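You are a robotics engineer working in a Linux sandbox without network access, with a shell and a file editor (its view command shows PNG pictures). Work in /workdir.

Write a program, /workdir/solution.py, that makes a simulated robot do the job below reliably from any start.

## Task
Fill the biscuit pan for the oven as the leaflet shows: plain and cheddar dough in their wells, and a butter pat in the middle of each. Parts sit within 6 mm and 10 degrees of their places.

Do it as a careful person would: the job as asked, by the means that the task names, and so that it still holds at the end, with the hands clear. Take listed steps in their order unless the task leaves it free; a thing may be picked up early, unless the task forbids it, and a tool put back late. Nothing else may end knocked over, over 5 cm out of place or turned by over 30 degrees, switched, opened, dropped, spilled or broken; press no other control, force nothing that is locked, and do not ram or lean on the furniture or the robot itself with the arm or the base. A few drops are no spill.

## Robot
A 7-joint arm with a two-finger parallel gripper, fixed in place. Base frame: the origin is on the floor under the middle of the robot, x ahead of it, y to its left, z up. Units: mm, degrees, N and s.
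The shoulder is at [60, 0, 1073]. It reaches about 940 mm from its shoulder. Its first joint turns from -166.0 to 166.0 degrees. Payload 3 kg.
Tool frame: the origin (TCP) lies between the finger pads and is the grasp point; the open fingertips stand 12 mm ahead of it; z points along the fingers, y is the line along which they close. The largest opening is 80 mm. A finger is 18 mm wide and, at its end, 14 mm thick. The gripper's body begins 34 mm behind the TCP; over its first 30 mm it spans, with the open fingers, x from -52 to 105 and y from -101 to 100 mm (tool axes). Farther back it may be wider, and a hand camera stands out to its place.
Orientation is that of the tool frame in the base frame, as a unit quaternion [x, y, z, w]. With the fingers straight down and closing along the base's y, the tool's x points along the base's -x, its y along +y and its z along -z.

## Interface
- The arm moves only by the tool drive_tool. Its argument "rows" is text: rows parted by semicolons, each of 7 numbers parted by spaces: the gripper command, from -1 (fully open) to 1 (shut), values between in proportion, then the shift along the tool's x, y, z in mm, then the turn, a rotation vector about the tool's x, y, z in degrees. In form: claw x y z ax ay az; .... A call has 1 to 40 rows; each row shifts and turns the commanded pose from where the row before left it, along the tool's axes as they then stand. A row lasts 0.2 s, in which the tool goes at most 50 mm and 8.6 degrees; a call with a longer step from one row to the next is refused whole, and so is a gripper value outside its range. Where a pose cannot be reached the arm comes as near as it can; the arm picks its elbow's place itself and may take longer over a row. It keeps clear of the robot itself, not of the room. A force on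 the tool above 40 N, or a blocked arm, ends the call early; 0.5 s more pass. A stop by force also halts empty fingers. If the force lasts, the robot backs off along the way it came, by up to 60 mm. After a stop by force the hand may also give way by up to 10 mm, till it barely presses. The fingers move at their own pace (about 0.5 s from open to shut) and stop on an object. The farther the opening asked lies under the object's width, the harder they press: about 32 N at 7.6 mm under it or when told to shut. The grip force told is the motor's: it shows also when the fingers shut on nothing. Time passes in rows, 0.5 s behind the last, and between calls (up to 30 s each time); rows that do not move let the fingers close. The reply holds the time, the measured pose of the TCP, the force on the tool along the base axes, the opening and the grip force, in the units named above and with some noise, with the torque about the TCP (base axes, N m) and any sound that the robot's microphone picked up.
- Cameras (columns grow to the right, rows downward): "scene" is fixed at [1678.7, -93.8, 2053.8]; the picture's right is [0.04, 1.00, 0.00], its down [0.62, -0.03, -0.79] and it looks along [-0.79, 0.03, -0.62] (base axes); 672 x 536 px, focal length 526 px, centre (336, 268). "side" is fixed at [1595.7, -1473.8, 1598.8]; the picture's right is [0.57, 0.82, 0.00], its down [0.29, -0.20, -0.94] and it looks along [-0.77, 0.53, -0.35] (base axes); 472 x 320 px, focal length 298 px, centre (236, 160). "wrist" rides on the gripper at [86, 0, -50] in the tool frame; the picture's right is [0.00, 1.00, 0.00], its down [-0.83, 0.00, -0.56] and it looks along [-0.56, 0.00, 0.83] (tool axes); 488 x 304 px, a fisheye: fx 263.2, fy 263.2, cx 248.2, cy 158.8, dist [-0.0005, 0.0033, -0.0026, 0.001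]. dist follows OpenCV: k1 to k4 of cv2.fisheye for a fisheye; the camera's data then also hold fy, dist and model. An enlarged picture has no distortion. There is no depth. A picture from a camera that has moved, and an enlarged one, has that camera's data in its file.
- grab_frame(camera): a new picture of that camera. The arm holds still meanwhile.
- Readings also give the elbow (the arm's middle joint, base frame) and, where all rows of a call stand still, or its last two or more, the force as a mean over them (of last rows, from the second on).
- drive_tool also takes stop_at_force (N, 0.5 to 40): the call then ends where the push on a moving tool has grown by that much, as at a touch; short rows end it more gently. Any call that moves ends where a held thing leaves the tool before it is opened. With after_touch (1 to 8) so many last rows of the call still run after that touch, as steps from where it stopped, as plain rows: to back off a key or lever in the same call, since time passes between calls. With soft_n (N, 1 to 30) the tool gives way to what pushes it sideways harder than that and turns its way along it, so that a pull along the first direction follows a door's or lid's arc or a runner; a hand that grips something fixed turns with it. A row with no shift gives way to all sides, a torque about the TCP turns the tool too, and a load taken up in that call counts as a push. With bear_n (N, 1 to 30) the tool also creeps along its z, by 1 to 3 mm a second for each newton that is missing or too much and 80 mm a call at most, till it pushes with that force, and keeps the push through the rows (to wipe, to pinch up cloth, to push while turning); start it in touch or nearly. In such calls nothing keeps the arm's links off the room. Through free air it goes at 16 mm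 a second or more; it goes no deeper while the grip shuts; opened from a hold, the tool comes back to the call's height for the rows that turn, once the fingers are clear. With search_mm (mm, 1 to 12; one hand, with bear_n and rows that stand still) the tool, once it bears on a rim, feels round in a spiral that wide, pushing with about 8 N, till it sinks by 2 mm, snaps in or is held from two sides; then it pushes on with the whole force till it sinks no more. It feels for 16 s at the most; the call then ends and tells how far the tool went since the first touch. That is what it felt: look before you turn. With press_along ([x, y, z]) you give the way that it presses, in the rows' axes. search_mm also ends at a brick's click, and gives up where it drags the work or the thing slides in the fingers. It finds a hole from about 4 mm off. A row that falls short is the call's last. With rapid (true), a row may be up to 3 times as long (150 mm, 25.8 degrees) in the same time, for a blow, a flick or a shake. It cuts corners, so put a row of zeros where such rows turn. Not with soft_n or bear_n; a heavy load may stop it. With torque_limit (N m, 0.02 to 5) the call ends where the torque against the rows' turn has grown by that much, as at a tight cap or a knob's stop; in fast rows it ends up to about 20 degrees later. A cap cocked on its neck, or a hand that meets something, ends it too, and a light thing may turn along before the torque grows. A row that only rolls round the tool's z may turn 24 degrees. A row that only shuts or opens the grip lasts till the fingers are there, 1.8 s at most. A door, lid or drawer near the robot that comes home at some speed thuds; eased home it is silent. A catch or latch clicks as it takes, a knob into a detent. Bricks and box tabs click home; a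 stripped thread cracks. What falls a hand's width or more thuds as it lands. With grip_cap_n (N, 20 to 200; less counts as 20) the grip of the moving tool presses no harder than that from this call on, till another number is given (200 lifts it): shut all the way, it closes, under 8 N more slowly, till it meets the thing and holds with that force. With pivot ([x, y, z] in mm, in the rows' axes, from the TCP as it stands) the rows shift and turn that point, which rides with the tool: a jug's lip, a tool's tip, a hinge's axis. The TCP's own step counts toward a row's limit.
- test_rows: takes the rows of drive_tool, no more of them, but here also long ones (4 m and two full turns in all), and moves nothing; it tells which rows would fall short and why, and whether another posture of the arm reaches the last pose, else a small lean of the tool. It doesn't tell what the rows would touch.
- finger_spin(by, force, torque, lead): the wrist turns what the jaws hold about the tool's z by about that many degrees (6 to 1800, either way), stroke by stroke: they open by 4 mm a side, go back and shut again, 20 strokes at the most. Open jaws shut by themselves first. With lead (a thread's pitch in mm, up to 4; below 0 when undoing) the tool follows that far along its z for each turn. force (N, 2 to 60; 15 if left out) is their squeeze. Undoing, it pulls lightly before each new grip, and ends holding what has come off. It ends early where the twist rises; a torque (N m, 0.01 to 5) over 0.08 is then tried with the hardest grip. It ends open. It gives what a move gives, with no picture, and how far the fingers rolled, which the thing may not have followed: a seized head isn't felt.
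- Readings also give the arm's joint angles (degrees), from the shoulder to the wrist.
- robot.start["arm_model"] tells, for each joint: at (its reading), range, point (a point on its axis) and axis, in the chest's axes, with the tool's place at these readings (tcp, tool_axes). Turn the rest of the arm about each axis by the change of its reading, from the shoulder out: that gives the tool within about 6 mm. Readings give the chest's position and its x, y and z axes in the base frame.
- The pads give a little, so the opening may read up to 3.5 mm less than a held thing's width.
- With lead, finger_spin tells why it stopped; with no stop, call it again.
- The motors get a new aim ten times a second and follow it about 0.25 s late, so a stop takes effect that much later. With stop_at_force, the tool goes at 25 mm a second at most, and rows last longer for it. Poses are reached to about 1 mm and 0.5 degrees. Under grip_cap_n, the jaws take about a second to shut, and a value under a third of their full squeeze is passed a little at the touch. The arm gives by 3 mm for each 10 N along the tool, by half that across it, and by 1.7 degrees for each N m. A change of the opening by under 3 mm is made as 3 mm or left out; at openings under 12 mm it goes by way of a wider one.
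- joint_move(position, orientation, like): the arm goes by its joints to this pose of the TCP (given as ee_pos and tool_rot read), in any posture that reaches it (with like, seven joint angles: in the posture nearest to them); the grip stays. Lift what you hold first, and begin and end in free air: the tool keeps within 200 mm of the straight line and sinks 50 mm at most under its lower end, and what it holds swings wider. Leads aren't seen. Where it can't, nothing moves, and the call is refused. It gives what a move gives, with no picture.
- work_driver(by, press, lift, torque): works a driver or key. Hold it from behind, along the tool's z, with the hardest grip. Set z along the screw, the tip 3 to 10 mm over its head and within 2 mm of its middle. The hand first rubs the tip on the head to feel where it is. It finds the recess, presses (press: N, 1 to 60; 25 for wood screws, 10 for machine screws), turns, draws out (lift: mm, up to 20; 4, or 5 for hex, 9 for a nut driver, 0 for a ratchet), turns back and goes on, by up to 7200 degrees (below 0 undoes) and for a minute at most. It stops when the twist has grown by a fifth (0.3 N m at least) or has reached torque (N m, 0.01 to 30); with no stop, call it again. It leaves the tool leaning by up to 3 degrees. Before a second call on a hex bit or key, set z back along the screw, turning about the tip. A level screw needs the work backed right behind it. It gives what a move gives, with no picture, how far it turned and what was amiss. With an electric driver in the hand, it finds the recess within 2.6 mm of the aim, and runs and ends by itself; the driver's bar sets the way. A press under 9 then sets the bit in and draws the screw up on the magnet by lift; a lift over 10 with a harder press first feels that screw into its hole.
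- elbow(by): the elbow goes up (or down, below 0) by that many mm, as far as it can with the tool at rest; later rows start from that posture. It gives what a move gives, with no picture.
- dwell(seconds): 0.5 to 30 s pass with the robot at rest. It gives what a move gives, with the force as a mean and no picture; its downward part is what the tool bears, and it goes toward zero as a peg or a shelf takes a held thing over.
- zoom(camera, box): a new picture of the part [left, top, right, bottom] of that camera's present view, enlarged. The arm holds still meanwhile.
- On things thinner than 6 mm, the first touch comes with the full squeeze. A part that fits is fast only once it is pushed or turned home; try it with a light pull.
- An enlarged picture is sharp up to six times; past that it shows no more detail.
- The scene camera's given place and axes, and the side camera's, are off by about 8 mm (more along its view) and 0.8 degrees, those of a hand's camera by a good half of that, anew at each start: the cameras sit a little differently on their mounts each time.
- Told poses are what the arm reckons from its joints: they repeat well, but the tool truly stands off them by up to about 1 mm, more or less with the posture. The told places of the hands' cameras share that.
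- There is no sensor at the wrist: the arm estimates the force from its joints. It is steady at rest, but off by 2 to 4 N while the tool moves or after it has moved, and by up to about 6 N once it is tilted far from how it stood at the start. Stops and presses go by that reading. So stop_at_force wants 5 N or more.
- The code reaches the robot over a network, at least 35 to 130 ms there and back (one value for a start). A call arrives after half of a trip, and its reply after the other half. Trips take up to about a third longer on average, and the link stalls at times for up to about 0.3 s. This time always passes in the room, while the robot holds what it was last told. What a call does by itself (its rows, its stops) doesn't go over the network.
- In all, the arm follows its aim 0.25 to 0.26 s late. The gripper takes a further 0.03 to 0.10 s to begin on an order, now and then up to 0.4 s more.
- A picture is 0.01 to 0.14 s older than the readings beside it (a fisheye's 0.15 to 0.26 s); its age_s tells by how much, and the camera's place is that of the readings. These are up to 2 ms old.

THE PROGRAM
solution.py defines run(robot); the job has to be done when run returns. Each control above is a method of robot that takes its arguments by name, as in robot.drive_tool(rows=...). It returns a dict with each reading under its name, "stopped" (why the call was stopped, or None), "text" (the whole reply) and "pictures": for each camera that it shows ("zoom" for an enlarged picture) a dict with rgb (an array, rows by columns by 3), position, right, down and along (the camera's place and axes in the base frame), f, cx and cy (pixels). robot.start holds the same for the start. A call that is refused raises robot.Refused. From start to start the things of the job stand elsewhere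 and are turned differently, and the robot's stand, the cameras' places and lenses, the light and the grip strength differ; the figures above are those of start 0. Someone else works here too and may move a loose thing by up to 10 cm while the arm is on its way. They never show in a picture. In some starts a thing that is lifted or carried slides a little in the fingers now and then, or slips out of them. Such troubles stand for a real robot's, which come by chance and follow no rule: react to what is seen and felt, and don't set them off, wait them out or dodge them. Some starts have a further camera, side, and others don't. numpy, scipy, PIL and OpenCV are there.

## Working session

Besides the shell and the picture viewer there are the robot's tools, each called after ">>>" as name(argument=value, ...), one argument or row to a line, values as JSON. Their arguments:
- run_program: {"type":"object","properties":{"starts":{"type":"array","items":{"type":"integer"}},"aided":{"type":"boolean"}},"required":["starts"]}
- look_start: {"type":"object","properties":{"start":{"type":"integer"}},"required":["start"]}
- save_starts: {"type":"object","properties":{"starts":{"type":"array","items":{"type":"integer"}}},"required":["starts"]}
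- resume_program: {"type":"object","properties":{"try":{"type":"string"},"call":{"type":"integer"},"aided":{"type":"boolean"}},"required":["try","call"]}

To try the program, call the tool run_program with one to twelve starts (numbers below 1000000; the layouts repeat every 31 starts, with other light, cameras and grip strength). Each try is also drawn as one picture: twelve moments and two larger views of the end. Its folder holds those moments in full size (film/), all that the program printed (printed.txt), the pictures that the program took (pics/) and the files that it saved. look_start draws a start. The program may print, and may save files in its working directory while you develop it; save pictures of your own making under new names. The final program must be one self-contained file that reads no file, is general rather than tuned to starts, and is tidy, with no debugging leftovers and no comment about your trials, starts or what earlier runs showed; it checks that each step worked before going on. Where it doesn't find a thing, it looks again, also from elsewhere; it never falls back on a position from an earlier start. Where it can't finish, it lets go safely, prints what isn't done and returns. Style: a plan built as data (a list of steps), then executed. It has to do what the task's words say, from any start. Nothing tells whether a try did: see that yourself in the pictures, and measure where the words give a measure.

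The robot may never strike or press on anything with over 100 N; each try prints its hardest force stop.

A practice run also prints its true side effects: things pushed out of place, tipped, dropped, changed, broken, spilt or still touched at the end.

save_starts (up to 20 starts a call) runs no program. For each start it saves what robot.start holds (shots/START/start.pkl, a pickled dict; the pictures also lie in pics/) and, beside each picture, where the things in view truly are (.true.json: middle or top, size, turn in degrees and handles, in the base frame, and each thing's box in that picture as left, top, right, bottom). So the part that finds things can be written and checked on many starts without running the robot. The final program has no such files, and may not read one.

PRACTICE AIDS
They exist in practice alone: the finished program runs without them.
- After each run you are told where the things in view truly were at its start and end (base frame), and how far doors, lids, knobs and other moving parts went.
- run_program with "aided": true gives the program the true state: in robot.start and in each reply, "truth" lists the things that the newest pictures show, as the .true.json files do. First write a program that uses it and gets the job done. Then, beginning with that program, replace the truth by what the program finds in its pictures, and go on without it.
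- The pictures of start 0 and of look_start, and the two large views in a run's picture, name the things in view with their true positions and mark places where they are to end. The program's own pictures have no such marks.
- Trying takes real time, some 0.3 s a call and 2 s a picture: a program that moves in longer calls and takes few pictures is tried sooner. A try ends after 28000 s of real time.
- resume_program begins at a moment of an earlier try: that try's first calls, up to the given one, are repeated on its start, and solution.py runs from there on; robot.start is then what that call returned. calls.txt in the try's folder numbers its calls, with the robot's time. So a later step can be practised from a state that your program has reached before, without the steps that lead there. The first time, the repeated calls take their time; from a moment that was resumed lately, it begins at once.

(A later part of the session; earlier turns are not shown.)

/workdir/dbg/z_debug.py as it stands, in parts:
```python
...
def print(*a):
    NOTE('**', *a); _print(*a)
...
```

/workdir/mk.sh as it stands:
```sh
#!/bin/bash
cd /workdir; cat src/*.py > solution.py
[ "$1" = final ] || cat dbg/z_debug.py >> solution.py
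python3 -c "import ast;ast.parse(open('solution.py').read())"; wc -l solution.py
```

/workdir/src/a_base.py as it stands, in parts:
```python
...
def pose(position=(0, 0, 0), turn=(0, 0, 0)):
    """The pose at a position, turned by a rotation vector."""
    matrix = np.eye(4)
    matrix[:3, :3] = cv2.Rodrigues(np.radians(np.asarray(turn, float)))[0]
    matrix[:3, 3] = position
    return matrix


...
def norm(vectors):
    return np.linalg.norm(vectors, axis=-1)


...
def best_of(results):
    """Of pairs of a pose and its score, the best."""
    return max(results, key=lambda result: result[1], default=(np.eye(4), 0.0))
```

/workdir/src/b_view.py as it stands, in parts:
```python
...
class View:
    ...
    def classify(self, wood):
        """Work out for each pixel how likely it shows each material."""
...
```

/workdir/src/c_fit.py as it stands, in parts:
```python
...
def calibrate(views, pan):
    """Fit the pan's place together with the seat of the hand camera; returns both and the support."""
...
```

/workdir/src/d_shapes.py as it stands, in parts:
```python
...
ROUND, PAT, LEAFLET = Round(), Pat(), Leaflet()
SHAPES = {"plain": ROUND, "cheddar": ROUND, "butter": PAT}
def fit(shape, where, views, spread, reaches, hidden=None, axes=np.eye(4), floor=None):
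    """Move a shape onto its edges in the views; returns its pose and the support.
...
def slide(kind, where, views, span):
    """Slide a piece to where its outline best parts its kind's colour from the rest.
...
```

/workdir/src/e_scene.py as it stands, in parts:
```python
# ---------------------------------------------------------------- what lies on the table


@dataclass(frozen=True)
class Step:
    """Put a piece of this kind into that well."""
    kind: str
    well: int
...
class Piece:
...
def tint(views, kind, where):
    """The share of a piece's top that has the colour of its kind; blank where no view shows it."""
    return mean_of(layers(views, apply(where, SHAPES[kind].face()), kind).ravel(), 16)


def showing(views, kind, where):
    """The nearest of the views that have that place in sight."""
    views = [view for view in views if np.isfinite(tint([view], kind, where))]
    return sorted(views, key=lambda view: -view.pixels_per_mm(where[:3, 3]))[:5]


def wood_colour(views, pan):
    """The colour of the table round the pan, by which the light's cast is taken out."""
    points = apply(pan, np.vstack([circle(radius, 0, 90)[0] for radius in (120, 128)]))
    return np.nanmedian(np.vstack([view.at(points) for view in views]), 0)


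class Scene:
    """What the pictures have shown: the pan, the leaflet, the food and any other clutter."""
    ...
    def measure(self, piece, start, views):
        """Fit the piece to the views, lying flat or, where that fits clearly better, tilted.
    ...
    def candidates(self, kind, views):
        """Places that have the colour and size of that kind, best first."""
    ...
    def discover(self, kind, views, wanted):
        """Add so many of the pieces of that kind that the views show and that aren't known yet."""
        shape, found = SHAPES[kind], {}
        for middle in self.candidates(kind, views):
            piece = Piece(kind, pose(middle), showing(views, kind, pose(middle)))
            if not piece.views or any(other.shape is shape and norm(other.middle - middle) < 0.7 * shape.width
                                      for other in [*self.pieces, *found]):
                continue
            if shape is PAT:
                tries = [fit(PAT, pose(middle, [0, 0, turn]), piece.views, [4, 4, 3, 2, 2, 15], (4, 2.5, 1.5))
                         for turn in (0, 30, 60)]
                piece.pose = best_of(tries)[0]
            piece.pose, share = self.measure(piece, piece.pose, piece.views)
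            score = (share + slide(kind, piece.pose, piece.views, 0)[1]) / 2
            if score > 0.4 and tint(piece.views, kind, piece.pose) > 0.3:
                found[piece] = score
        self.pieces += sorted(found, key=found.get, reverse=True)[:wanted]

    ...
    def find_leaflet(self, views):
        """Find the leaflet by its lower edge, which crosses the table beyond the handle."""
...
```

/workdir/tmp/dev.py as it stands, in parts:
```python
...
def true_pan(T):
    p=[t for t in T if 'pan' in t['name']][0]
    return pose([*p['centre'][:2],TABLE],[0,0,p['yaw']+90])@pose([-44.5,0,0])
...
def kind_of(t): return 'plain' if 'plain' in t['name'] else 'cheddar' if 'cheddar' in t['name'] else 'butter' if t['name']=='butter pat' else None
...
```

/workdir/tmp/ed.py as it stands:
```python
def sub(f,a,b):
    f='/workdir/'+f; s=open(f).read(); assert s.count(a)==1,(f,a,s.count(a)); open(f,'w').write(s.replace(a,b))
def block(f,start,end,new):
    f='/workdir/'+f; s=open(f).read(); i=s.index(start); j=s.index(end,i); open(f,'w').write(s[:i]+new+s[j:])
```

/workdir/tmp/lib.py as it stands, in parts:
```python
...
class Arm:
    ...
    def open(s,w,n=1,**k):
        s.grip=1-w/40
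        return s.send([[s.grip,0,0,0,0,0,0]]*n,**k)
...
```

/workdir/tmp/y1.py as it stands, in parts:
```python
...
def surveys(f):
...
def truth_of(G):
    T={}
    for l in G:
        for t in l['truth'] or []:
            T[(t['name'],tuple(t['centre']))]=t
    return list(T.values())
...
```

View /workdir/tmp/a.png

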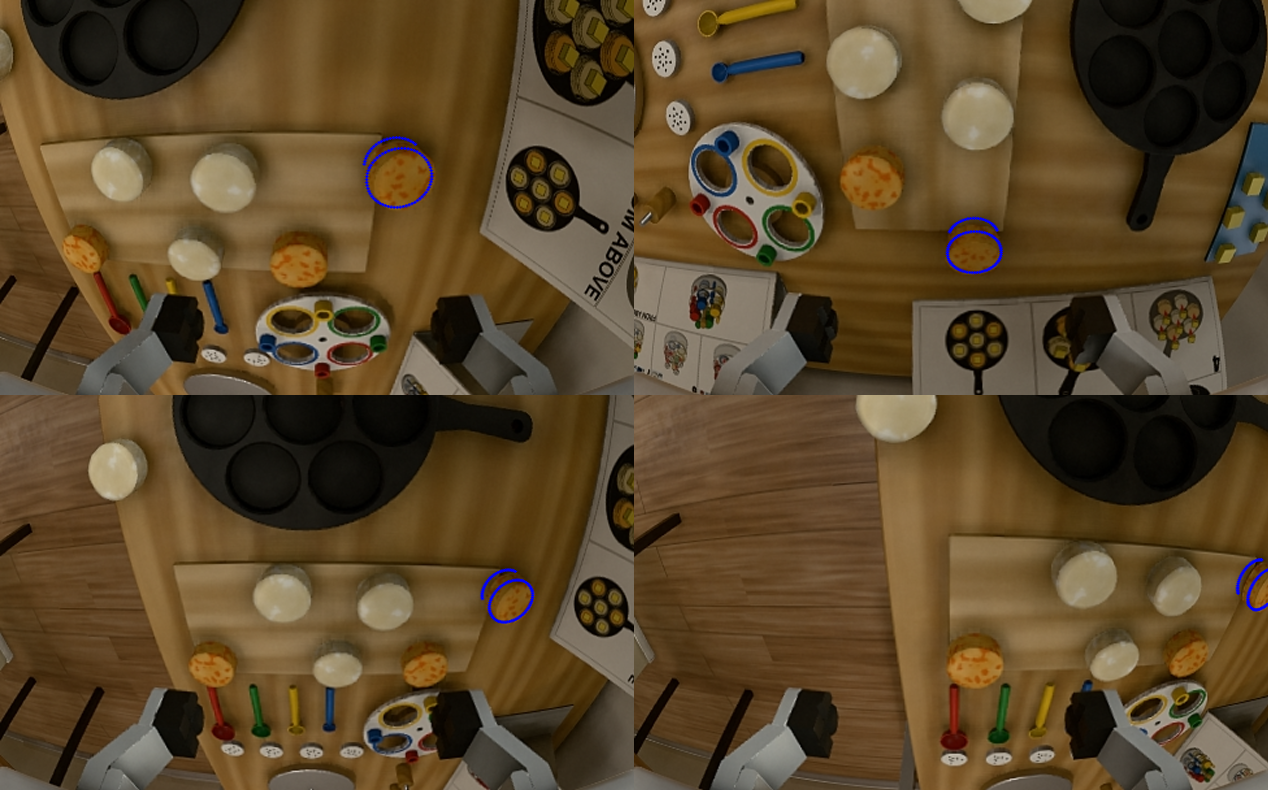

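```bash
cd /workdir && cat > tmp/z9.py <<'EOF'
exec(open('/workdir/tmp/y1.py').read().split('def one')[0])
def one(f):
    G=surveys(f)[0][:12]; T=truth_of(G); V=[l['view'] for l in G]; out=[]
    if not any('pan' in t['name'] for t in T): return out
    W,M,sup=calibrate(V,true_pan(T)); wood=wood_colour(V,W); V=[v.classify(wood) for v in V]
    S=Scene(); S.pan=W; S.find_leaflet(V)
    for kind in SHAPES:
        shape=SHAPES[kind]; seen=[]
        for c in S.candidates(kind,V):
            p=Piece(kind,pose(c),showing(V,kind,pose(c)))
            if not p.views or any(norm(c-s)<0.7*shape.width for s in seen): continue
            if shape is PAT: p.pose=best_of(fit(PAT,pose(c,[0,0,t]),p.views,[4,4,3,2,2,15],(4,2.5,1.5)) for t in (0,30,60))[0]
            w,sh=S.measure(p,p.pose,p.views); sl=slide(kind,w,p.views,0)[1]; ti=float(tint(p.views,kind,w))
            d=min(norm(w[:3,3]-t['centre']) for t in T if kind_of(t)==kind)
            if (sh+sl)/2>0.4 and ti>0.3: seen.append(w[:3,3])
            out.append((f.split('/')[-2],kind,d,sh,sl,ti))
    return out
F=[f for a in ('024_','030_','033_') for f in sorted(glob.glob(f'/workdir/runs/{a}*/log.pkl'))]
with Pool(2) as P: R=[x for r in P.imap(one,F) for x in r]
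pickle.dump(R,open('/workdir/tmp/disc.pkl','wb'))
for kind in SHAPES:
    tr=sorted([r for r in R if r[1]==kind and r[2]<12],key=lambda r:r[3]+r[4]); fa=sorted([r for r in R if r[1]==kind and r[2]>=12],key=lambda r:-r[3]-r[4])
    print(kind,len(tr),len(fa))
    for r in tr[:5]: print('  true ',r[0],np.round(r[2:],2))
    for r in fa[:8]: print('  false',r[0],np.round(r[2:],2))
EOF
OMP_NUM_THREADS=1 timeout 570 python3 tmp/z9.py
```

```text
plain 124 368
  true  030_start171 [1.87 0.74 0.44 0.99]
  true  033_start197 [0.98 0.74 0.6  0.99]
  true  030_start166 [1.05 0.85 0.5  0.83]
  true  030_start166 [1.29 0.86 0.5  0.84]
  true  024_start126 [1.99 0.91 0.45 0.99]
  false 024_start135 [109.8    0.44   0.36   0.53]
  false 024_start135 [190.25   0.5    0.26   0.44]
  false 033_start181 [160.71   0.33   0.42   0.99]
  false 030_start171 [315.96   0.44   0.31   0.52]
  false 024_start135 [190.37   0.52   0.22   0.55]
  false 024_start128 [259.61   0.49   0.24   0.42]
  false 033_start179 [297.51   0.33   0.37   0.81]
  false 033_start177 [196.02   0.47   0.22   0.59]
cheddar 93 3
  true  033_start194 [5.6  0.44 0.32 0.94]
  true  024_start135 [5.16 0.43 0.39 0.85]
  true  030_start166 [0.76 0.64 0.44 0.57]
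  true  024_start134 [0.54 0.54 0.56 0.91]
  true  024_start129 [0.42 0.59 0.51 0.91]
  false 024_start124 [272.13   0.33   0.04   0.34]
  false 030_start170 [283.28   0.33   0.04   0.21]
  false 033_start194 [209.94   0.3    0.03   0.24]
butter 217 2
  true  030_start175 [1.65 0.86 0.46 0.98]
  true  030_start171 [2.01 0.8  0.52 0.98]
  true  024_start135 [1.99 0.66 0.68 0.95]
  true  024_start137 [1.02 0.82 0.52 0.99]
  true  033_start179 [1.51 0.69 0.65 0.96]
  false 033_start179 [16.16  0.28  0.    0.38]
  false 024_start137 [47.54  0.26  0.    0.  ]
```

```bash
cd /workdir && python3 - <<'EOF'
import sys; sys.path.insert(0,'tmp')
from ed import *
sub('src/e_scene.py','if score > 0.4 and tint','if score > LEAST_SCORE[kind] and tint')
sub('src/e_scene.py','''what lies on the table


''','''what lies on the table

# For a find to count: many things are as pale as plain dough, and cheddar stands out little from the wood.
LEAST_SCORE = {"plain": 0.48, "cheddar": 0.28, "butter": 0.35}


''')
EOF
./mk.sh final; grep -c "debugging" solution.py; md5sum solution.py; OMP_NUM_THREADS=1 python3 tmp/y1.py 033_start194 024_start135
```

```text
1395 solution.py
0
d96673847ecd52eb995c353984ad28c3  solution.py
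033_start194 n14 ntilt1 12s leaf (array([4., 3.]), np.float64(-0.3)) ['c[-1. -2. -5.] 0/13']
024_start135 n14 ntilt2 13s leaf None ['c[-1.  0. -5.] 0/13', 'b[ 3.  5. -6.] 0/0']
```

>>> run_program(
  starts=[3130,3101,3113,3111,3110,3122,3102,3127,3108,3106],
)

```text
start 3130: the program ran to its end; ended at 728 s after 556 calls; force stops 0; side effects: none; picture: runs/035_start3130/film.png
truly, at the start (base frame, mm): cast iron biscuit pan middle [370.0, 304.0, 748.0], turned 0.0 degrees; plain dough round middle [576.0, 95.0, 760.0], turned 86.0 degrees; butter pat middle [225.0, 278.0, 746.0], turned 38.0 degrees; plain dough round middle [623.0, 330.0, 762.0], turned -78.0 degrees; butter pat middle [169.0, 301.0, 750.0], turned 142.0 degrees; cheddar dough round middle [626.0, 203.0, 762.0], turned 120.0 degrees; butter pat middle [223.0, 388.0, 753.0], turned -1.0 degrees; plain dough round middle [629.0, 445.0, 760.0], turned -157.0 degrees; butter pat middle [167.0, 415.0, 753.0], turned 2.0 degrees; cheddar dough round middle [536.0, 181.0, 762.0], turned -13.0 degrees; butter pat middle [223.0, 442.0, 753.0], turned -3.0 degrees; plain dough round middle [539.0, 312.0, 762.0], turned 70.0 degrees; butter pat middle [163.0, 580.0, 746.0], turned -124.0 degrees; cheddar dough round middle [534.0, 493.0, 754.0], turned 25.0 degrees; butter pat middle [223.0, 496.0, 753.0], turned -4.0 degrees; butter slab middle [195.0, 415.0, 743.0], turned 0.0 degrees
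truly, at the end (base frame, mm): cast iron biscuit pan middle [370.0, 304.0, 748.0], turned 0.0 degrees; plain dough round middle [369.0, 192.0, 759.0], turned 86.0 degrees; butter pat middle [369.0, 260.0, 779.0], turned 0.0 degrees; plain dough round middle [310.0, 294.0, 759.0], turned -78.0 degrees; butter pat middle [369.0, 328.0, 779.0], turned 180.0 degrees; cheddar dough round middle [430.0, 226.0, 759.0], turned -120.0 degrees; butter pat middle [310.0, 294.0, 779.0], turned 0.0 degrees; plain dough round middle [429.0, 294.0, 759.0], turned -166.0 degrees; butter pat middle [311.0, 226.0, 779.0], turned 0.0 degrees; cheddar dough round middle [370.0, 328.0, 759.0], turned -3.0 degrees; butter pat middle [369.0, 193.0, 779.0], turned 0.0 degrees; plain dough round middle [369.0, 260.0, 759.0], turned 71.0 degrees; butter pat middle [429.0, 292.0, 779.0], turned -90.0 degrees; cheddar dough round middle [312.0, 226.0, 759.0], turned -34.0 degrees; butter pat middle [429.0, 227.0, 779.0], turned 0.0 degrees; pastry board middle [581.0, 270.0, 744.0], turned 0.0 degrees
The pan is filled.

start 3101: the program ran to its end; ended at 760 s after 623 calls; force stops 0; side effects: none; picture: runs/035_start3101/film.png
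truly, at the start (base frame, mm): cast iron biscuit pan middle [470.0, 354.0, 748.0], turned 0.0 degrees; plain dough round middle [736.0, 188.0, 762.0], turned -86.0 degrees; butter pat middle [316.0, 318.0, 746.0], turned -12.0 degrees; plain dough round middle [719.0, 343.0, 762.0], turned -127.0 degrees; butter pat middle [267.0, 411.0, 753.0], turned 1.0 degrees; cheddar dough round middle [621.0, 181.0, 762.0], turned -176.0 degrees; butter pat middle [323.0, 438.0, 753.0], turned -1.0 degrees; plain dough round middle [714.0, 428.0, 762.0], turned -27.0 degrees; butter pat middle [267.0, 465.0, 753.0], turned 2.0 degrees; cheddar dough round middle [624.0, 274.0, 762.0], turned 83.0 degrees; butter pat middle [323.0, 492.0, 753.0], turned -3.0 degrees; plain dough round middle [633.0, 380.0, 762.0], turned 73.0 degrees; butter pat middle [207.0, 518.0, 746.0], turned -63.0 degrees; cheddar dough round middle [632.0, 505.0, 762.0], turned -86.0 degrees; butter pat middle [323.0, 546.0, 753.0], turned -4.0 degrees; butter slab middle [295.0, 465.0, 743.0], turned 0.0 degrees
truly, at the end (base frame, mm): cast iron biscuit pan middle [470.0, 354.0, 748.0], turned 0.0 degrees; plain dough round middle [411.0, 344.0, 759.0], turned -86.0 degrees; butter pat middle [470.0, 310.0, 779.0], turned 0.0 degrees; plain dough round middle [470.0, 242.0, 759.0], turned -147.0 degrees; butter pat middle [411.0, 344.0, 779.0], turned 0.0 degrees; cheddar dough round middle [410.0, 276.0, 759.0], turned 124.0 degrees; butter pat middle [470.0, 242.0, 779.0], turned 0.0 degrees; plain dough round middle [529.0, 345.0, 759.0], turned -7.0 degrees; butter pat middle [410.0, 277.0, 779.0], turned 0.0 degrees; cheddar dough round middle [471.0, 378.0, 759.0], turned 3.0 degrees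; butter pat middle [529.0, 276.0, 779.0], turned 0.0 degrees; plain dough round middle [470.0, 310.0, 759.0], turned 73.0 degrees; butter pat middle [470.0, 377.0, 779.0], turned -90.0 degrees; cheddar dough round middle [528.0, 277.0, 759.0], turned 33.0 degrees; butter pat middle [528.0, 345.0, 779.0], turned 0.0 degrees; pastry board middle [677.0, 341.0, 744.0], turned 3.0 degrees
The pan is filled.

start 3113: the program ran to its end; ended at 775 s after 601 calls; force stops 0; side effects: none; picture: runs/035_start3113/film.png
truly, at the start (base frame, mm): cast iron biscuit pan middle [548.0, -46.0, 748.0], turned -45.0 degrees; plain dough round middle [534.0, -289.0, 762.0], turned 58.0 degrees; butter pat middle [465.0, 78.0, 753.0], turned -45.0 degrees; plain dough round middle [710.0, -244.0, 762.0], turned -175.0 degrees; butter pat middle [444.0, 137.0, 753.0], turned -44.0 degrees; cheddar dough round middle [623.0, -337.0, 762.0], turned -33.0 degrees; butter pat middle [503.0, 117.0, 753.0], turned -46.0 degrees; plain dough round middle [770.0, -184.0, 762.0], turned -75.0 degrees; butter pat middle [482.0, 175.0, 753.0], turned -43.0 degrees; cheddar dough round middle [853.0, -88.0, 754.0], turned -106.0 degrees; butter pat middle [541.0, 155.0, 753.0], turned -48.0 degrees; plain dough round middle [725.0, -85.0, 762.0], turned 27.0 degrees; butter pat middle [619.0, 281.0, 746.0], turned 19.0 degrees; cheddar dough round middle [790.0, -293.0, 760.0], turned 48.0 degrees; butter pat middle [579.0, 193.0, 753.0], turned -49.0 degrees; butter slab middle [502.0, 156.0, 743.0], turned -45.0 degrees
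truly, at the end (base frame, mm): cast iron biscuit pan middle [548.0, -46.0, 748.0], turned -45.0 degrees; plain dough round middle [516.0, -77.0, 759.0], turned 53.0 degrees; butter pat middle [499.0, -13.0, 779.0], turned -45.0 degrees; plain dough round middle [468.0, -126.0, 759.0], turned 160.0 degrees; butter pat middle [564.0, -31.0, 779.0], turned -45.0 degrees; cheddar dough round middle [565.0, -30.0, 759.0], turned -118.0 degrees; butter pat middle [467.0, -126.0, 779.0], turned -45.0 degrees; plain dough round middle [581.0, -95.0, 759.0], turned -60.0 degrees; butter pat middle [451.0, -60.0, 779.0], turned -45.0 degrees; cheddar dough round middle [451.0, -61.0, 759.0], turned -140.0 degrees; butter pat middle [516.0, -78.0, 779.0], turned -45.0 degrees; plain dough round middle [498.0, -13.0, 759.0], turned 32.0 degrees; butter pat middle [582.0, -96.0, 779.0], turned -45.0 degrees; cheddar dough round middle [535.0, -144.0, 759.0], turned -11.0 degrees; butter pat middle [535.0, -144.0, 779.0], turned -45.0 degrees; pastry board middle [680.0, -214.0, 744.0], turned -45.0 degrees
butter for well 6: no piece can be taken
The pan is filled.

start 3111: the program ran to its end; ended at 790 s after 637 calls; force stops 0; side effects: none; picture: runs/035_start3111/film.png
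truly, at the start (base frame, mm): cast iron biscuit pan middle [520.0, 355.0, 748.0], turned 0.0 degrees; plain dough round middle [692.0, 216.0, 762.0], turned -179.0 degrees; butter pat middle [348.0, 367.0, 753.0], turned 164.0 degrees; plain dough round middle [775.0, 344.0, 762.0], turned -129.0 degrees; butter pat middle [303.0, 404.0, 753.0], turned 0.0 degrees; cheddar dough round middle [781.0, 192.0, 762.0], turned -114.0 degrees; butter pat middle [359.0, 430.0, 753.0], turned -2.0 degrees; plain dough round middle [774.0, 429.0, 762.0], turned -29.0 degrees; butter pat middle [303.0, 458.0, 753.0], turned 1.0 degrees; cheddar dough round middle [691.0, 301.0, 762.0], turned 21.0 degrees; butter pat middle [360.0, 484.0, 753.0], turned -3.0 degrees; plain dough round middle [690.0, 386.0, 762.0], turned 71.0 degrees; butter pat middle [317.0, 528.0, 753.0], turned 53.0 degrees; cheddar dough round middle [765.0, 528.0, 759.0], turned 159.0 degrees; butter pat middle [395.0, 553.0, 750.0], turned 12.0 degrees; butter slab middle [331.0, 458.0, 743.0], turned -1.0 degrees
truly, at the end (base frame, mm): cast iron biscuit pan middle [520.0, 355.0, 748.0], turned 0.0 degrees; plain dough round middle [462.0, 345.0, 759.0], turned -178.0 degrees; butter pat middle [520.0, 311.0, 779.0], turned 180.0 degrees; plain dough round middle [519.0, 244.0, 759.0], turned 159.0 degrees; butter pat middle [520.0, 378.0, 779.0], turned 0.0 degrees; cheddar dough round middle [461.0, 277.0, 759.0], turned -164.0 degrees; butter pat middle [460.0, 277.0, 779.0], turned 0.0 degrees; plain dough round middle [579.0, 345.0, 759.0], turned -39.0 degrees; butter pat middle [462.0, 345.0, 779.0], turned 0.0 degrees; cheddar dough round middle [520.0, 378.0, 759.0], turned -89.0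 degrees; butter pat middle [520.0, 243.0, 779.0], turned 0.0 degrees; plain dough round middle [519.0, 310.0, 759.0], turned 71.0 degrees; butter pat middle [579.0, 277.0, 779.0], turned 90.0 degrees; cheddar dough round middle [578.0, 277.0, 759.0], turned 89.0 degrees; butter pat middle [579.0, 344.0, 779.0], turned 0.0 degrees; pastry board middle [733.0, 344.0, 744.0], turned 1.0 degrees
plain for well 4: stopped in row 6: the held thing left the tool; the commanded pose is now the measured one
The pan is filled.

start 3110: the program ran to its end; ended at 804 s after 679 calls; force stops 0; side effects: none; picture: runs/035_start3110/film.png
truly, at the start (base frame, mm): cast iron biscuit pan middle [520.0, 404.0, 748.0], turned 0.0 degrees; plain dough round middle [763.0, 222.0, 761.0], turned -98.0 degrees; butter pat middle [360.0, 368.0, 746.0], turned 50.0 degrees; plain dough round middle [708.0, 357.0, 762.0], turned 92.0 degrees; butter pat middle [311.0, 439.0, 753.0], turned 176.0 degrees; cheddar dough round middle [780.0, 309.0, 762.0], turned -82.0 degrees; butter pat middle [373.0, 488.0, 753.0], turned -1.0 degrees; plain dough round middle [785.0, 479.0, 762.0], turned -32.0 degrees; butter pat middle [317.0, 515.0, 753.0], turned 2.0 degrees; cheddar dough round middle [693.0, 238.0, 762.0], turned 175.0 degrees; butter pat middle [373.0, 542.0, 753.0], turned -3.0 degrees; plain dough round middle [700.0, 439.0, 762.0], turned 68.0 degrees; butter pat middle [289.0, 568.0, 752.0], turned 69.0 degrees; cheddar dough round middle [739.0, 574.0, 760.0], turned -79.0 degrees; butter pat middle [373.0, 596.0, 753.0], turned -4.0 degrees; butter slab middle [345.0, 515.0, 743.0], turned 0.0 degrees
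truly, at the end (base frame, mm): cast iron biscuit pan middle [520.0, 404.0, 748.0], turned 0.0 degrees; plain dough round middle [520.0, 293.0, 759.0], turned -101.0 degrees; butter pat middle [520.0, 359.0, 779.0], turned 90.0 degrees; plain dough round middle [460.0, 394.0, 759.0], turned 93.0 degrees; butter pat middle [461.0, 392.0, 779.0], turned 180.0 degrees; cheddar dough round middle [520.0, 428.0, 759.0], turned -162.0 degrees; butter pat middle [461.0, 324.0, 779.0], turned 0.0 degrees; plain dough round middle [579.0, 393.0, 759.0], turned -71.0 degrees; butter pat middle [520.0, 292.0, 779.0], turned 0.0 degrees; cheddar dough round middle [461.0, 325.0, 759.0], turned -66.0 degrees; butter pat middle [578.0, 324.0, 779.0], turned 0.0 degrees; plain dough round middle [519.0, 359.0, 759.0], turned 69.0 degrees; butter pat middle [520.0, 427.0, 779.0], turned 91.0 degrees; cheddar dough round middle [578.0, 325.0, 759.0], turned -147.0 degrees; butter pat middle [579.0, 393.0, 779.0], turned 0.0 degrees; pastry board middle [740.0, 396.0, 744.0], turned -2.0 degrees
The pan is filled.

start 3122: the program ran to its end; ended at 782 s after 675 calls; force stops 0; side effects: none; picture: runs/035_start3122/film.png
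truly, at the start (base frame, mm): cast iron biscuit pan middle [557.0, -45.0, 748.0], turned -43.0 degrees; plain dough round middle [591.0, -371.0, 761.0], turned 179.0 degrees; butter pat middle [429.0, 69.0, 750.0], turned -76.0 degrees; plain dough round middle [710.0, -244.0, 762.0], turned -175.0 degrees; butter pat middle [444.0, 137.0, 753.0], turned -44.0 degrees; cheddar dough round middle [649.0, -304.0, 762.0], turned -125.0 degrees; butter pat middle [503.0, 117.0, 753.0], turned -46.0 degrees; plain dough round middle [770.0, -184.0, 762.0], turned -75.0 degrees; butter pat middle [496.0, 179.0, 753.0], turned -12.0 degrees; cheddar dough round middle [620.0, -214.0, 762.0], turned -25.0 degrees; butter pat middle [541.0, 155.0, 753.0], turned -48.0 degrees; plain dough round middle [860.0, -95.0, 754.0], turned -42.0 degrees; butter pat middle [511.0, 282.0, 746.0], turned 101.0 degrees; cheddar dough round middle [692.0, -135.0, 762.0], turned 39.0 degrees; butter pat middle [579.0, 193.0, 753.0], turned -49.0 degrees; butter slab middle [502.0, 156.0, 743.0], turned -45.0 degrees
truly, at the end (base frame, mm): cast iron biscuit pan middle [557.0, -45.0, 748.0], turned -43.0 degrees; plain dough round middle [481.0, -128.0, 759.0], turned 179.0 degrees; butter pat middle [593.0, -93.0, 779.0], turned -43.0 degrees; plain dough round middle [526.0, -77.0, 759.0], turned -178.0 degrees; butter pat middle [573.0, -28.0, 779.0], turned -43.0 degrees; cheddar dough round middle [547.0, -143.0, 759.0], turned -7.0 degrees; butter pat middle [526.0, -78.0, 779.0], turned -43.0 degrees; plain dough round middle [506.0, -12.0, 759.0], turned -78.0 degrees; butter pat middle [460.0, -64.0, 779.0], turned -43.0 degrees; cheddar dough round middle [574.0, -26.0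, 759.0], turned -7.0 degrees; butter pat middle [506.0, -13.0, 779.0], turned -42.0 degrees; plain dough round middle [595.0, -92.0, 759.0], turned -65.0 degrees; butter pat middle [481.0, -127.0, 779.0], turned 137.0 degrees; cheddar dough round middle [461.0, -63.0, 759.0], turned -23.0 degrees; butter pat middle [548.0, -143.0, 779.0], turned -43.0 degrees; pastry board middle [680.0, -214.0, 744.0], turned -45.0 degrees
The pan is filled.

start 3102: the program ran to its end; ended at 1009 s after 746 calls; force stops 0; side effects: none; picture: runs/035_start3102/film.png
truly, at the start (base frame, mm): cast iron biscuit pan middle [520.0, 404.0, 748.0], turned 0.0 degrees; plain dough round middle [677.0, 196.0, 759.0], turned -101.0 degrees; butter pat middle [371.0, 418.0, 753.0], turned -42.0 degrees; plain dough round middle [774.0, 379.0, 762.0], turned -130.0 degrees; butter pat middle [306.0, 449.0, 753.0], turned 4.0 degrees; cheddar dough round middle [787.0, 200.0, 759.0], turned -148.0 degrees; butter pat middle [360.0, 479.0, 753.0], turned 2.0 degrees; plain dough round middle [774.0, 464.0, 762.0], turned -30.0 degrees; butter pat middle [302.0, 502.0, 753.0], turned 6.0 degrees; cheddar dough round middle [580.0, 207.0, 754.0], turned 169.0 degrees; butter pat middle [357.0, 533.0, 753.0], turned 1.0 degrees; plain dough round middle [709.0, 593.0, 754.0], turned 6.0 degrees; butter pat middle [263.0, 564.0, 750.0], turned 2.0 degrees; cheddar dough round middle [690.0, 507.0, 762.0], turned 120.0 degrees; butter pat middle [353.0, 587.0, 753.0], turned 0.0 degrees; butter slab middle [330.0, 504.0, 743.0], turned 3.0 degrees
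truly, at the end (base frame, mm): cast iron biscuit pan middle [520.0, 404.0, 748.0], turned 0.0 degrees; plain dough round middle [520.0, 359.0, 759.0], turned -102.0 degrees; butter pat middle [579.0, 326.0, 779.0], turned 0.0 degrees; plain dough round middle [461.0, 394.0, 759.0], turned -168.0 degrees; butter pat middle [460.0, 325.0, 779.0], turned 0.0 degrees; cheddar dough round middle [462.0, 326.0, 759.0], turned -59.0 degrees; butter pat middle [458.0, 394.0, 779.0], turned 1.0 degrees; plain dough round middle [520.0, 292.0, 759.0], turned -109.0 degrees; butter pat middle [520.0, 293.0, 779.0], turned 0.0 degrees; cheddar dough round middle [521.0, 429.0, 759.0], turned 178.0 degrees; butter pat middle [519.0, 429.0, 779.0], turned 0.0 degrees; plain dough round middle [580.0, 394.0, 759.0], turned -54.0 degrees; butter pat middle [520.0, 360.0, 779.0], turned 1.0 degrees; cheddar dough round middle [580.0, 325.0, 759.0], turned -120.0 degrees; butter pat middle [579.0, 393.0, 779.0], turned 0.0 degrees; pastry board middle [732.0, 380.0, 744.0], turned 0.0 degrees
plain for well 2: the piece isn't where it was
plain for well 2: stopped in row 5: the held thing left the tool; the commanded pose is now the measured one
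cheddar for well 3: stopped in row 6: the held thing left the tool; the commanded pose is now the measured one
The pan is filled.

start 3127: the program ran to its end; ended at 903 s after 727 calls; force stops 0; side effects: none; picture: runs/035_start3127/film.png
truly, at the start (base frame, mm): cast iron biscuit pan middle [520.0, 404.0, 748.0], turned 0.0 degrees; plain dough round middle [673.0, 490.0, 762.0], turned -6.0 degrees; butter pat middle [369.0, 372.0, 746.0], turned -105.0 degrees; plain dough round middle [711.0, 395.0, 762.0], turned -111.0 degrees; butter pat middle [304.0, 467.0, 753.0], turned -2.0 degrees; cheddar dough round middle [573.0, 199.0, 754.0], turned -171.0 degrees; butter pat middle [361.0, 492.0, 753.0], turned -4.0 degrees; plain dough round middle [782.0, 490.0, 762.0], turned -112.0 degrees; butter pat middle [306.0, 521.0, 753.0], turned 0.0 degrees; cheddar dough round middle [766.0, 286.0, 762.0], turned -75.0 degrees; butter pat middle [363.0, 546.0, 753.0], turned -5.0 degrees; plain dough round middle [771.0, 202.0, 760.0], turned 5.0 degrees; butter pat middle [308.0, 575.0, 753.0], turned 1.0 degrees; cheddar dough round middle [688.0, 585.0, 754.0], turned 108.0 degrees; butter pat middle [365.0, 600.0, 753.0], turned -6.0 degrees
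truly, at the end (base frame, mm): cast iron biscuit pan middle [520.0, 404.0, 748.0], turned 0.0 degrees; plain dough round middle [520.0, 360.0, 759.0], turned -6.0 degrees; butter pat middle [520.0, 360.0, 779.0], turned -90.0 degrees; plain dough round middle [521.0, 292.0, 759.0], turned -115.0 degrees; butter pat middle [461.0, 394.0, 779.0], turned 0.0 degrees; cheddar dough round middle [462.0, 326.0, 759.0], turned -41.0 degrees; butter pat middle [463.0, 326.0, 779.0], turned 0.0 degrees; plain dough round middle [579.0, 394.0, 759.0], turned -152.0 degrees; butter pat middle [521.0, 427.0, 779.0], turned 0.0 degrees; cheddar dough round middle [521.0, 428.0, 759.0], turned -155.0 degrees; butter pat middle [521.0, 291.0, 779.0], turned 0.0 degrees; plain dough round middle [462.0, 394.0, 759.0], turned 34.0 degrees; butter pat middle [580.0, 326.0, 779.0], turned 0.0 degrees; cheddar dough round middle [579.0, 325.0, 759.0], turned -81.0 degrees; butter pat middle [580.0, 393.0, 779.0], turned 0.0 degrees; pastry board middle [732.0, 380.0, 744.0], turned 0.0 degrees
plain for well 0: the piece isn't where it was
The pan is filled.

start 3108: the program ran to its end; ended at 700 s after 578 calls; force stops 0; side effects: none; picture: runs/035_start3108/film.png
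truly, at the start (base frame, mm): cast iron biscuit pan middle [420.0, 355.0, 748.0], turned 0.0 degrees; plain dough round middle [587.0, 287.0, 762.0], turned -38.0 degrees; butter pat middle [247.0, 295.0, 746.0], turned -49.0 degrees; plain dough round middle [680.0, 341.0, 762.0], turned -131.0 degrees; butter pat middle [212.0, 410.0, 753.0], turned 6.0 degrees; cheddar dough round middle [683.0, 199.0, 762.0], turned -100.0 degrees; butter pat middle [265.0, 442.0, 753.0], turned 4.0 degrees; plain dough round middle [457.0, 141.0, 754.0], turned 143.0 degrees; butter pat middle [207.0, 464.0, 753.0], turned 8.0 degrees; cheddar dough round middle [595.0, 525.0, 759.0], turned 155.0 degrees; butter pat middle [274.0, 491.0, 753.0], turned 100.0 degrees; plain dough round middle [596.0, 384.0, 762.0], turned 69.0 degrees; butter pat middle [201.0, 517.0, 753.0], turned 9.0 degrees; cheddar dough round middle [684.0, 441.0, 762.0], turned -50.0 degrees; butter pat middle [254.0, 550.0, 753.0], turned 2.0 degrees; pastry board middle [638.0, 342.0, 744.0], turned -1.0 degrees
truly, at the end (base frame, mm): cast iron biscuit pan middle [420.0, 355.0, 748.0], turned 0.0 degrees; plain dough round middle [360.0, 343.0, 759.0], turned -38.0 degrees; butter pat middle [419.0, 309.0, 779.0], turned -90.0 degrees; plain dough round middle [419.0, 242.0, 759.0], turned -171.0 degrees; butter pat middle [419.0, 377.0, 779.0], turned 0.0 degrees; cheddar dough round middle [479.0, 276.0, 759.0], turned 23.0 degrees; butter pat middle [479.0, 276.0, 779.0], turned 0.0 degrees; plain dough round middle [479.0, 344.0, 759.0], turned 163.0 degrees; butter pat middle [361.0, 344.0, 779.0], turned 0.0 degrees; cheddar dough round middle [361.0, 276.0, 759.0], turned 93.0 degrees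; butter pat middle [420.0, 242.0, 779.0], turned 91.0 degrees; plain dough round middle [418.0, 310.0, 759.0], turned 69.0 degrees; butter pat middle [360.0, 276.0, 779.0], turned 0.0 degrees; cheddar dough round middle [419.0, 379.0, 759.0], turned -138.0 degrees; butter pat middle [479.0, 345.0, 779.0], turned 0.0 degrees; pastry board middle [638.0, 342.0, 744.0], turned -1.0 degrees
cheddar for well 1: the piece isn't where it was
The pan is filled.

start 3106: the program ran to its end; ended at 808 s after 679 calls; force stops 0; side effects: none; picture: runs/035_start3106/film.png
truly, at the start (base frame, mm): cast iron biscuit pan middle [618.0, -117.0, 748.0], turned -45.0 degrees; plain dough round middle [596.0, -376.0, 760.0], turned -26.0 degrees; butter pat middle [478.0, -21.0, 746.0], turned -78.0 degrees; plain dough round middle [780.0, -314.0, 762.0], turned -175.0 degrees; butter pat middle [501.0, 84.0, 753.0], turned -43.0 degrees; cheddar dough round middle [720.0, -374.0, 762.0], turned -125.0 degrees; butter pat middle [560.0, 65.0, 753.0], turned -45.0 degrees; plain dough round middle [878.0, -236.0, 762.0], turned 20.0 degrees; butter pat middle [538.0, 123.0, 753.0], turned -42.0 degrees; cheddar dough round middle [691.0, -285.0, 762.0], turned -25.0 degrees; butter pat middle [597.0, 104.0, 753.0], turned -46.0 degrees; plain dough round middle [751.0, -225.0, 762.0], turned 25.0 degrees; butter pat middle [576.0, 162.0, 753.0], turned -40.0 degrees; cheddar dough round middle [865.0, -118.0, 754.0], turned 1.0 degrees; butter pat middle [635.0, 143.0, 753.0], turned -47.0 degrees
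truly, at the end (base frame, mm): cast iron biscuit pan middle [618.0, -117.0, 748.0], turned -45.0 degrees; plain dough round middle [539.0, -197.0, 759.0], turned -26.0 degrees; butter pat middle [587.0, -149.0, 779.0], turned -45.0 degrees; plain dough round middle [569.0, -83.0, 759.0], turned -180.0 degrees; butter pat middle [520.0, -132.0, 779.0], turned -45.0 degrees; cheddar dough round middle [521.0, -131.0, 759.0], turned 170.0 degrees; butter pat middle [634.0, -101.0, 779.0], turned -45.0 degrees; plain dough round middle [653.0, -166.0, 759.0], turned -6.0 degrees; butter pat middle [539.0, -198.0, 779.0], turned -45.0 degrees; cheddar dough round middle [636.0, -100.0, 759.0], turned -91.0 degrees; butter pat middle [569.0, -84.0, 779.0], turned -45.0 degrees; plain dough round middle [586.0, -148.0, 759.0], turned 20.0 degrees; butter pat middle [605.0, -214.0, 779.0], turned -45.0 degrees; cheddar dough round middle [604.0, -213.0, 759.0], turned -104.0 degrees; butter pat middle [652.0, -166.0, 779.0], turned -45.0 degrees; pastry board middle [751.0, -284.0, 744.0], turned -45.0 degrees
The pan is filled.
```

```bash
cd /workdir && md5sum solution.py && wc -l solution.py && ls && ls runs | tail -15 && df -h /workdir | tail -1 && ls runs/035_start3130 2>/dev/null
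```

```text
d96673847ecd52eb995c353984ad28c3  solution.py
1395 solution.py
dbg
mk.sh
pics
runs
shots
solution.py
src
start0
tmp
033_start183
033_start184
033_start194
033_start197
034_start177
035_start3101
035_start3102
035_start3106
035_start3108
035_start3110
035_start3111
035_start3113
035_start3122
035_start3127
035_start3130
/dev/vda        252G  7.3G   74G   9% /
calls.txt
film
film.png
pics
printed.txt
solution.py
```

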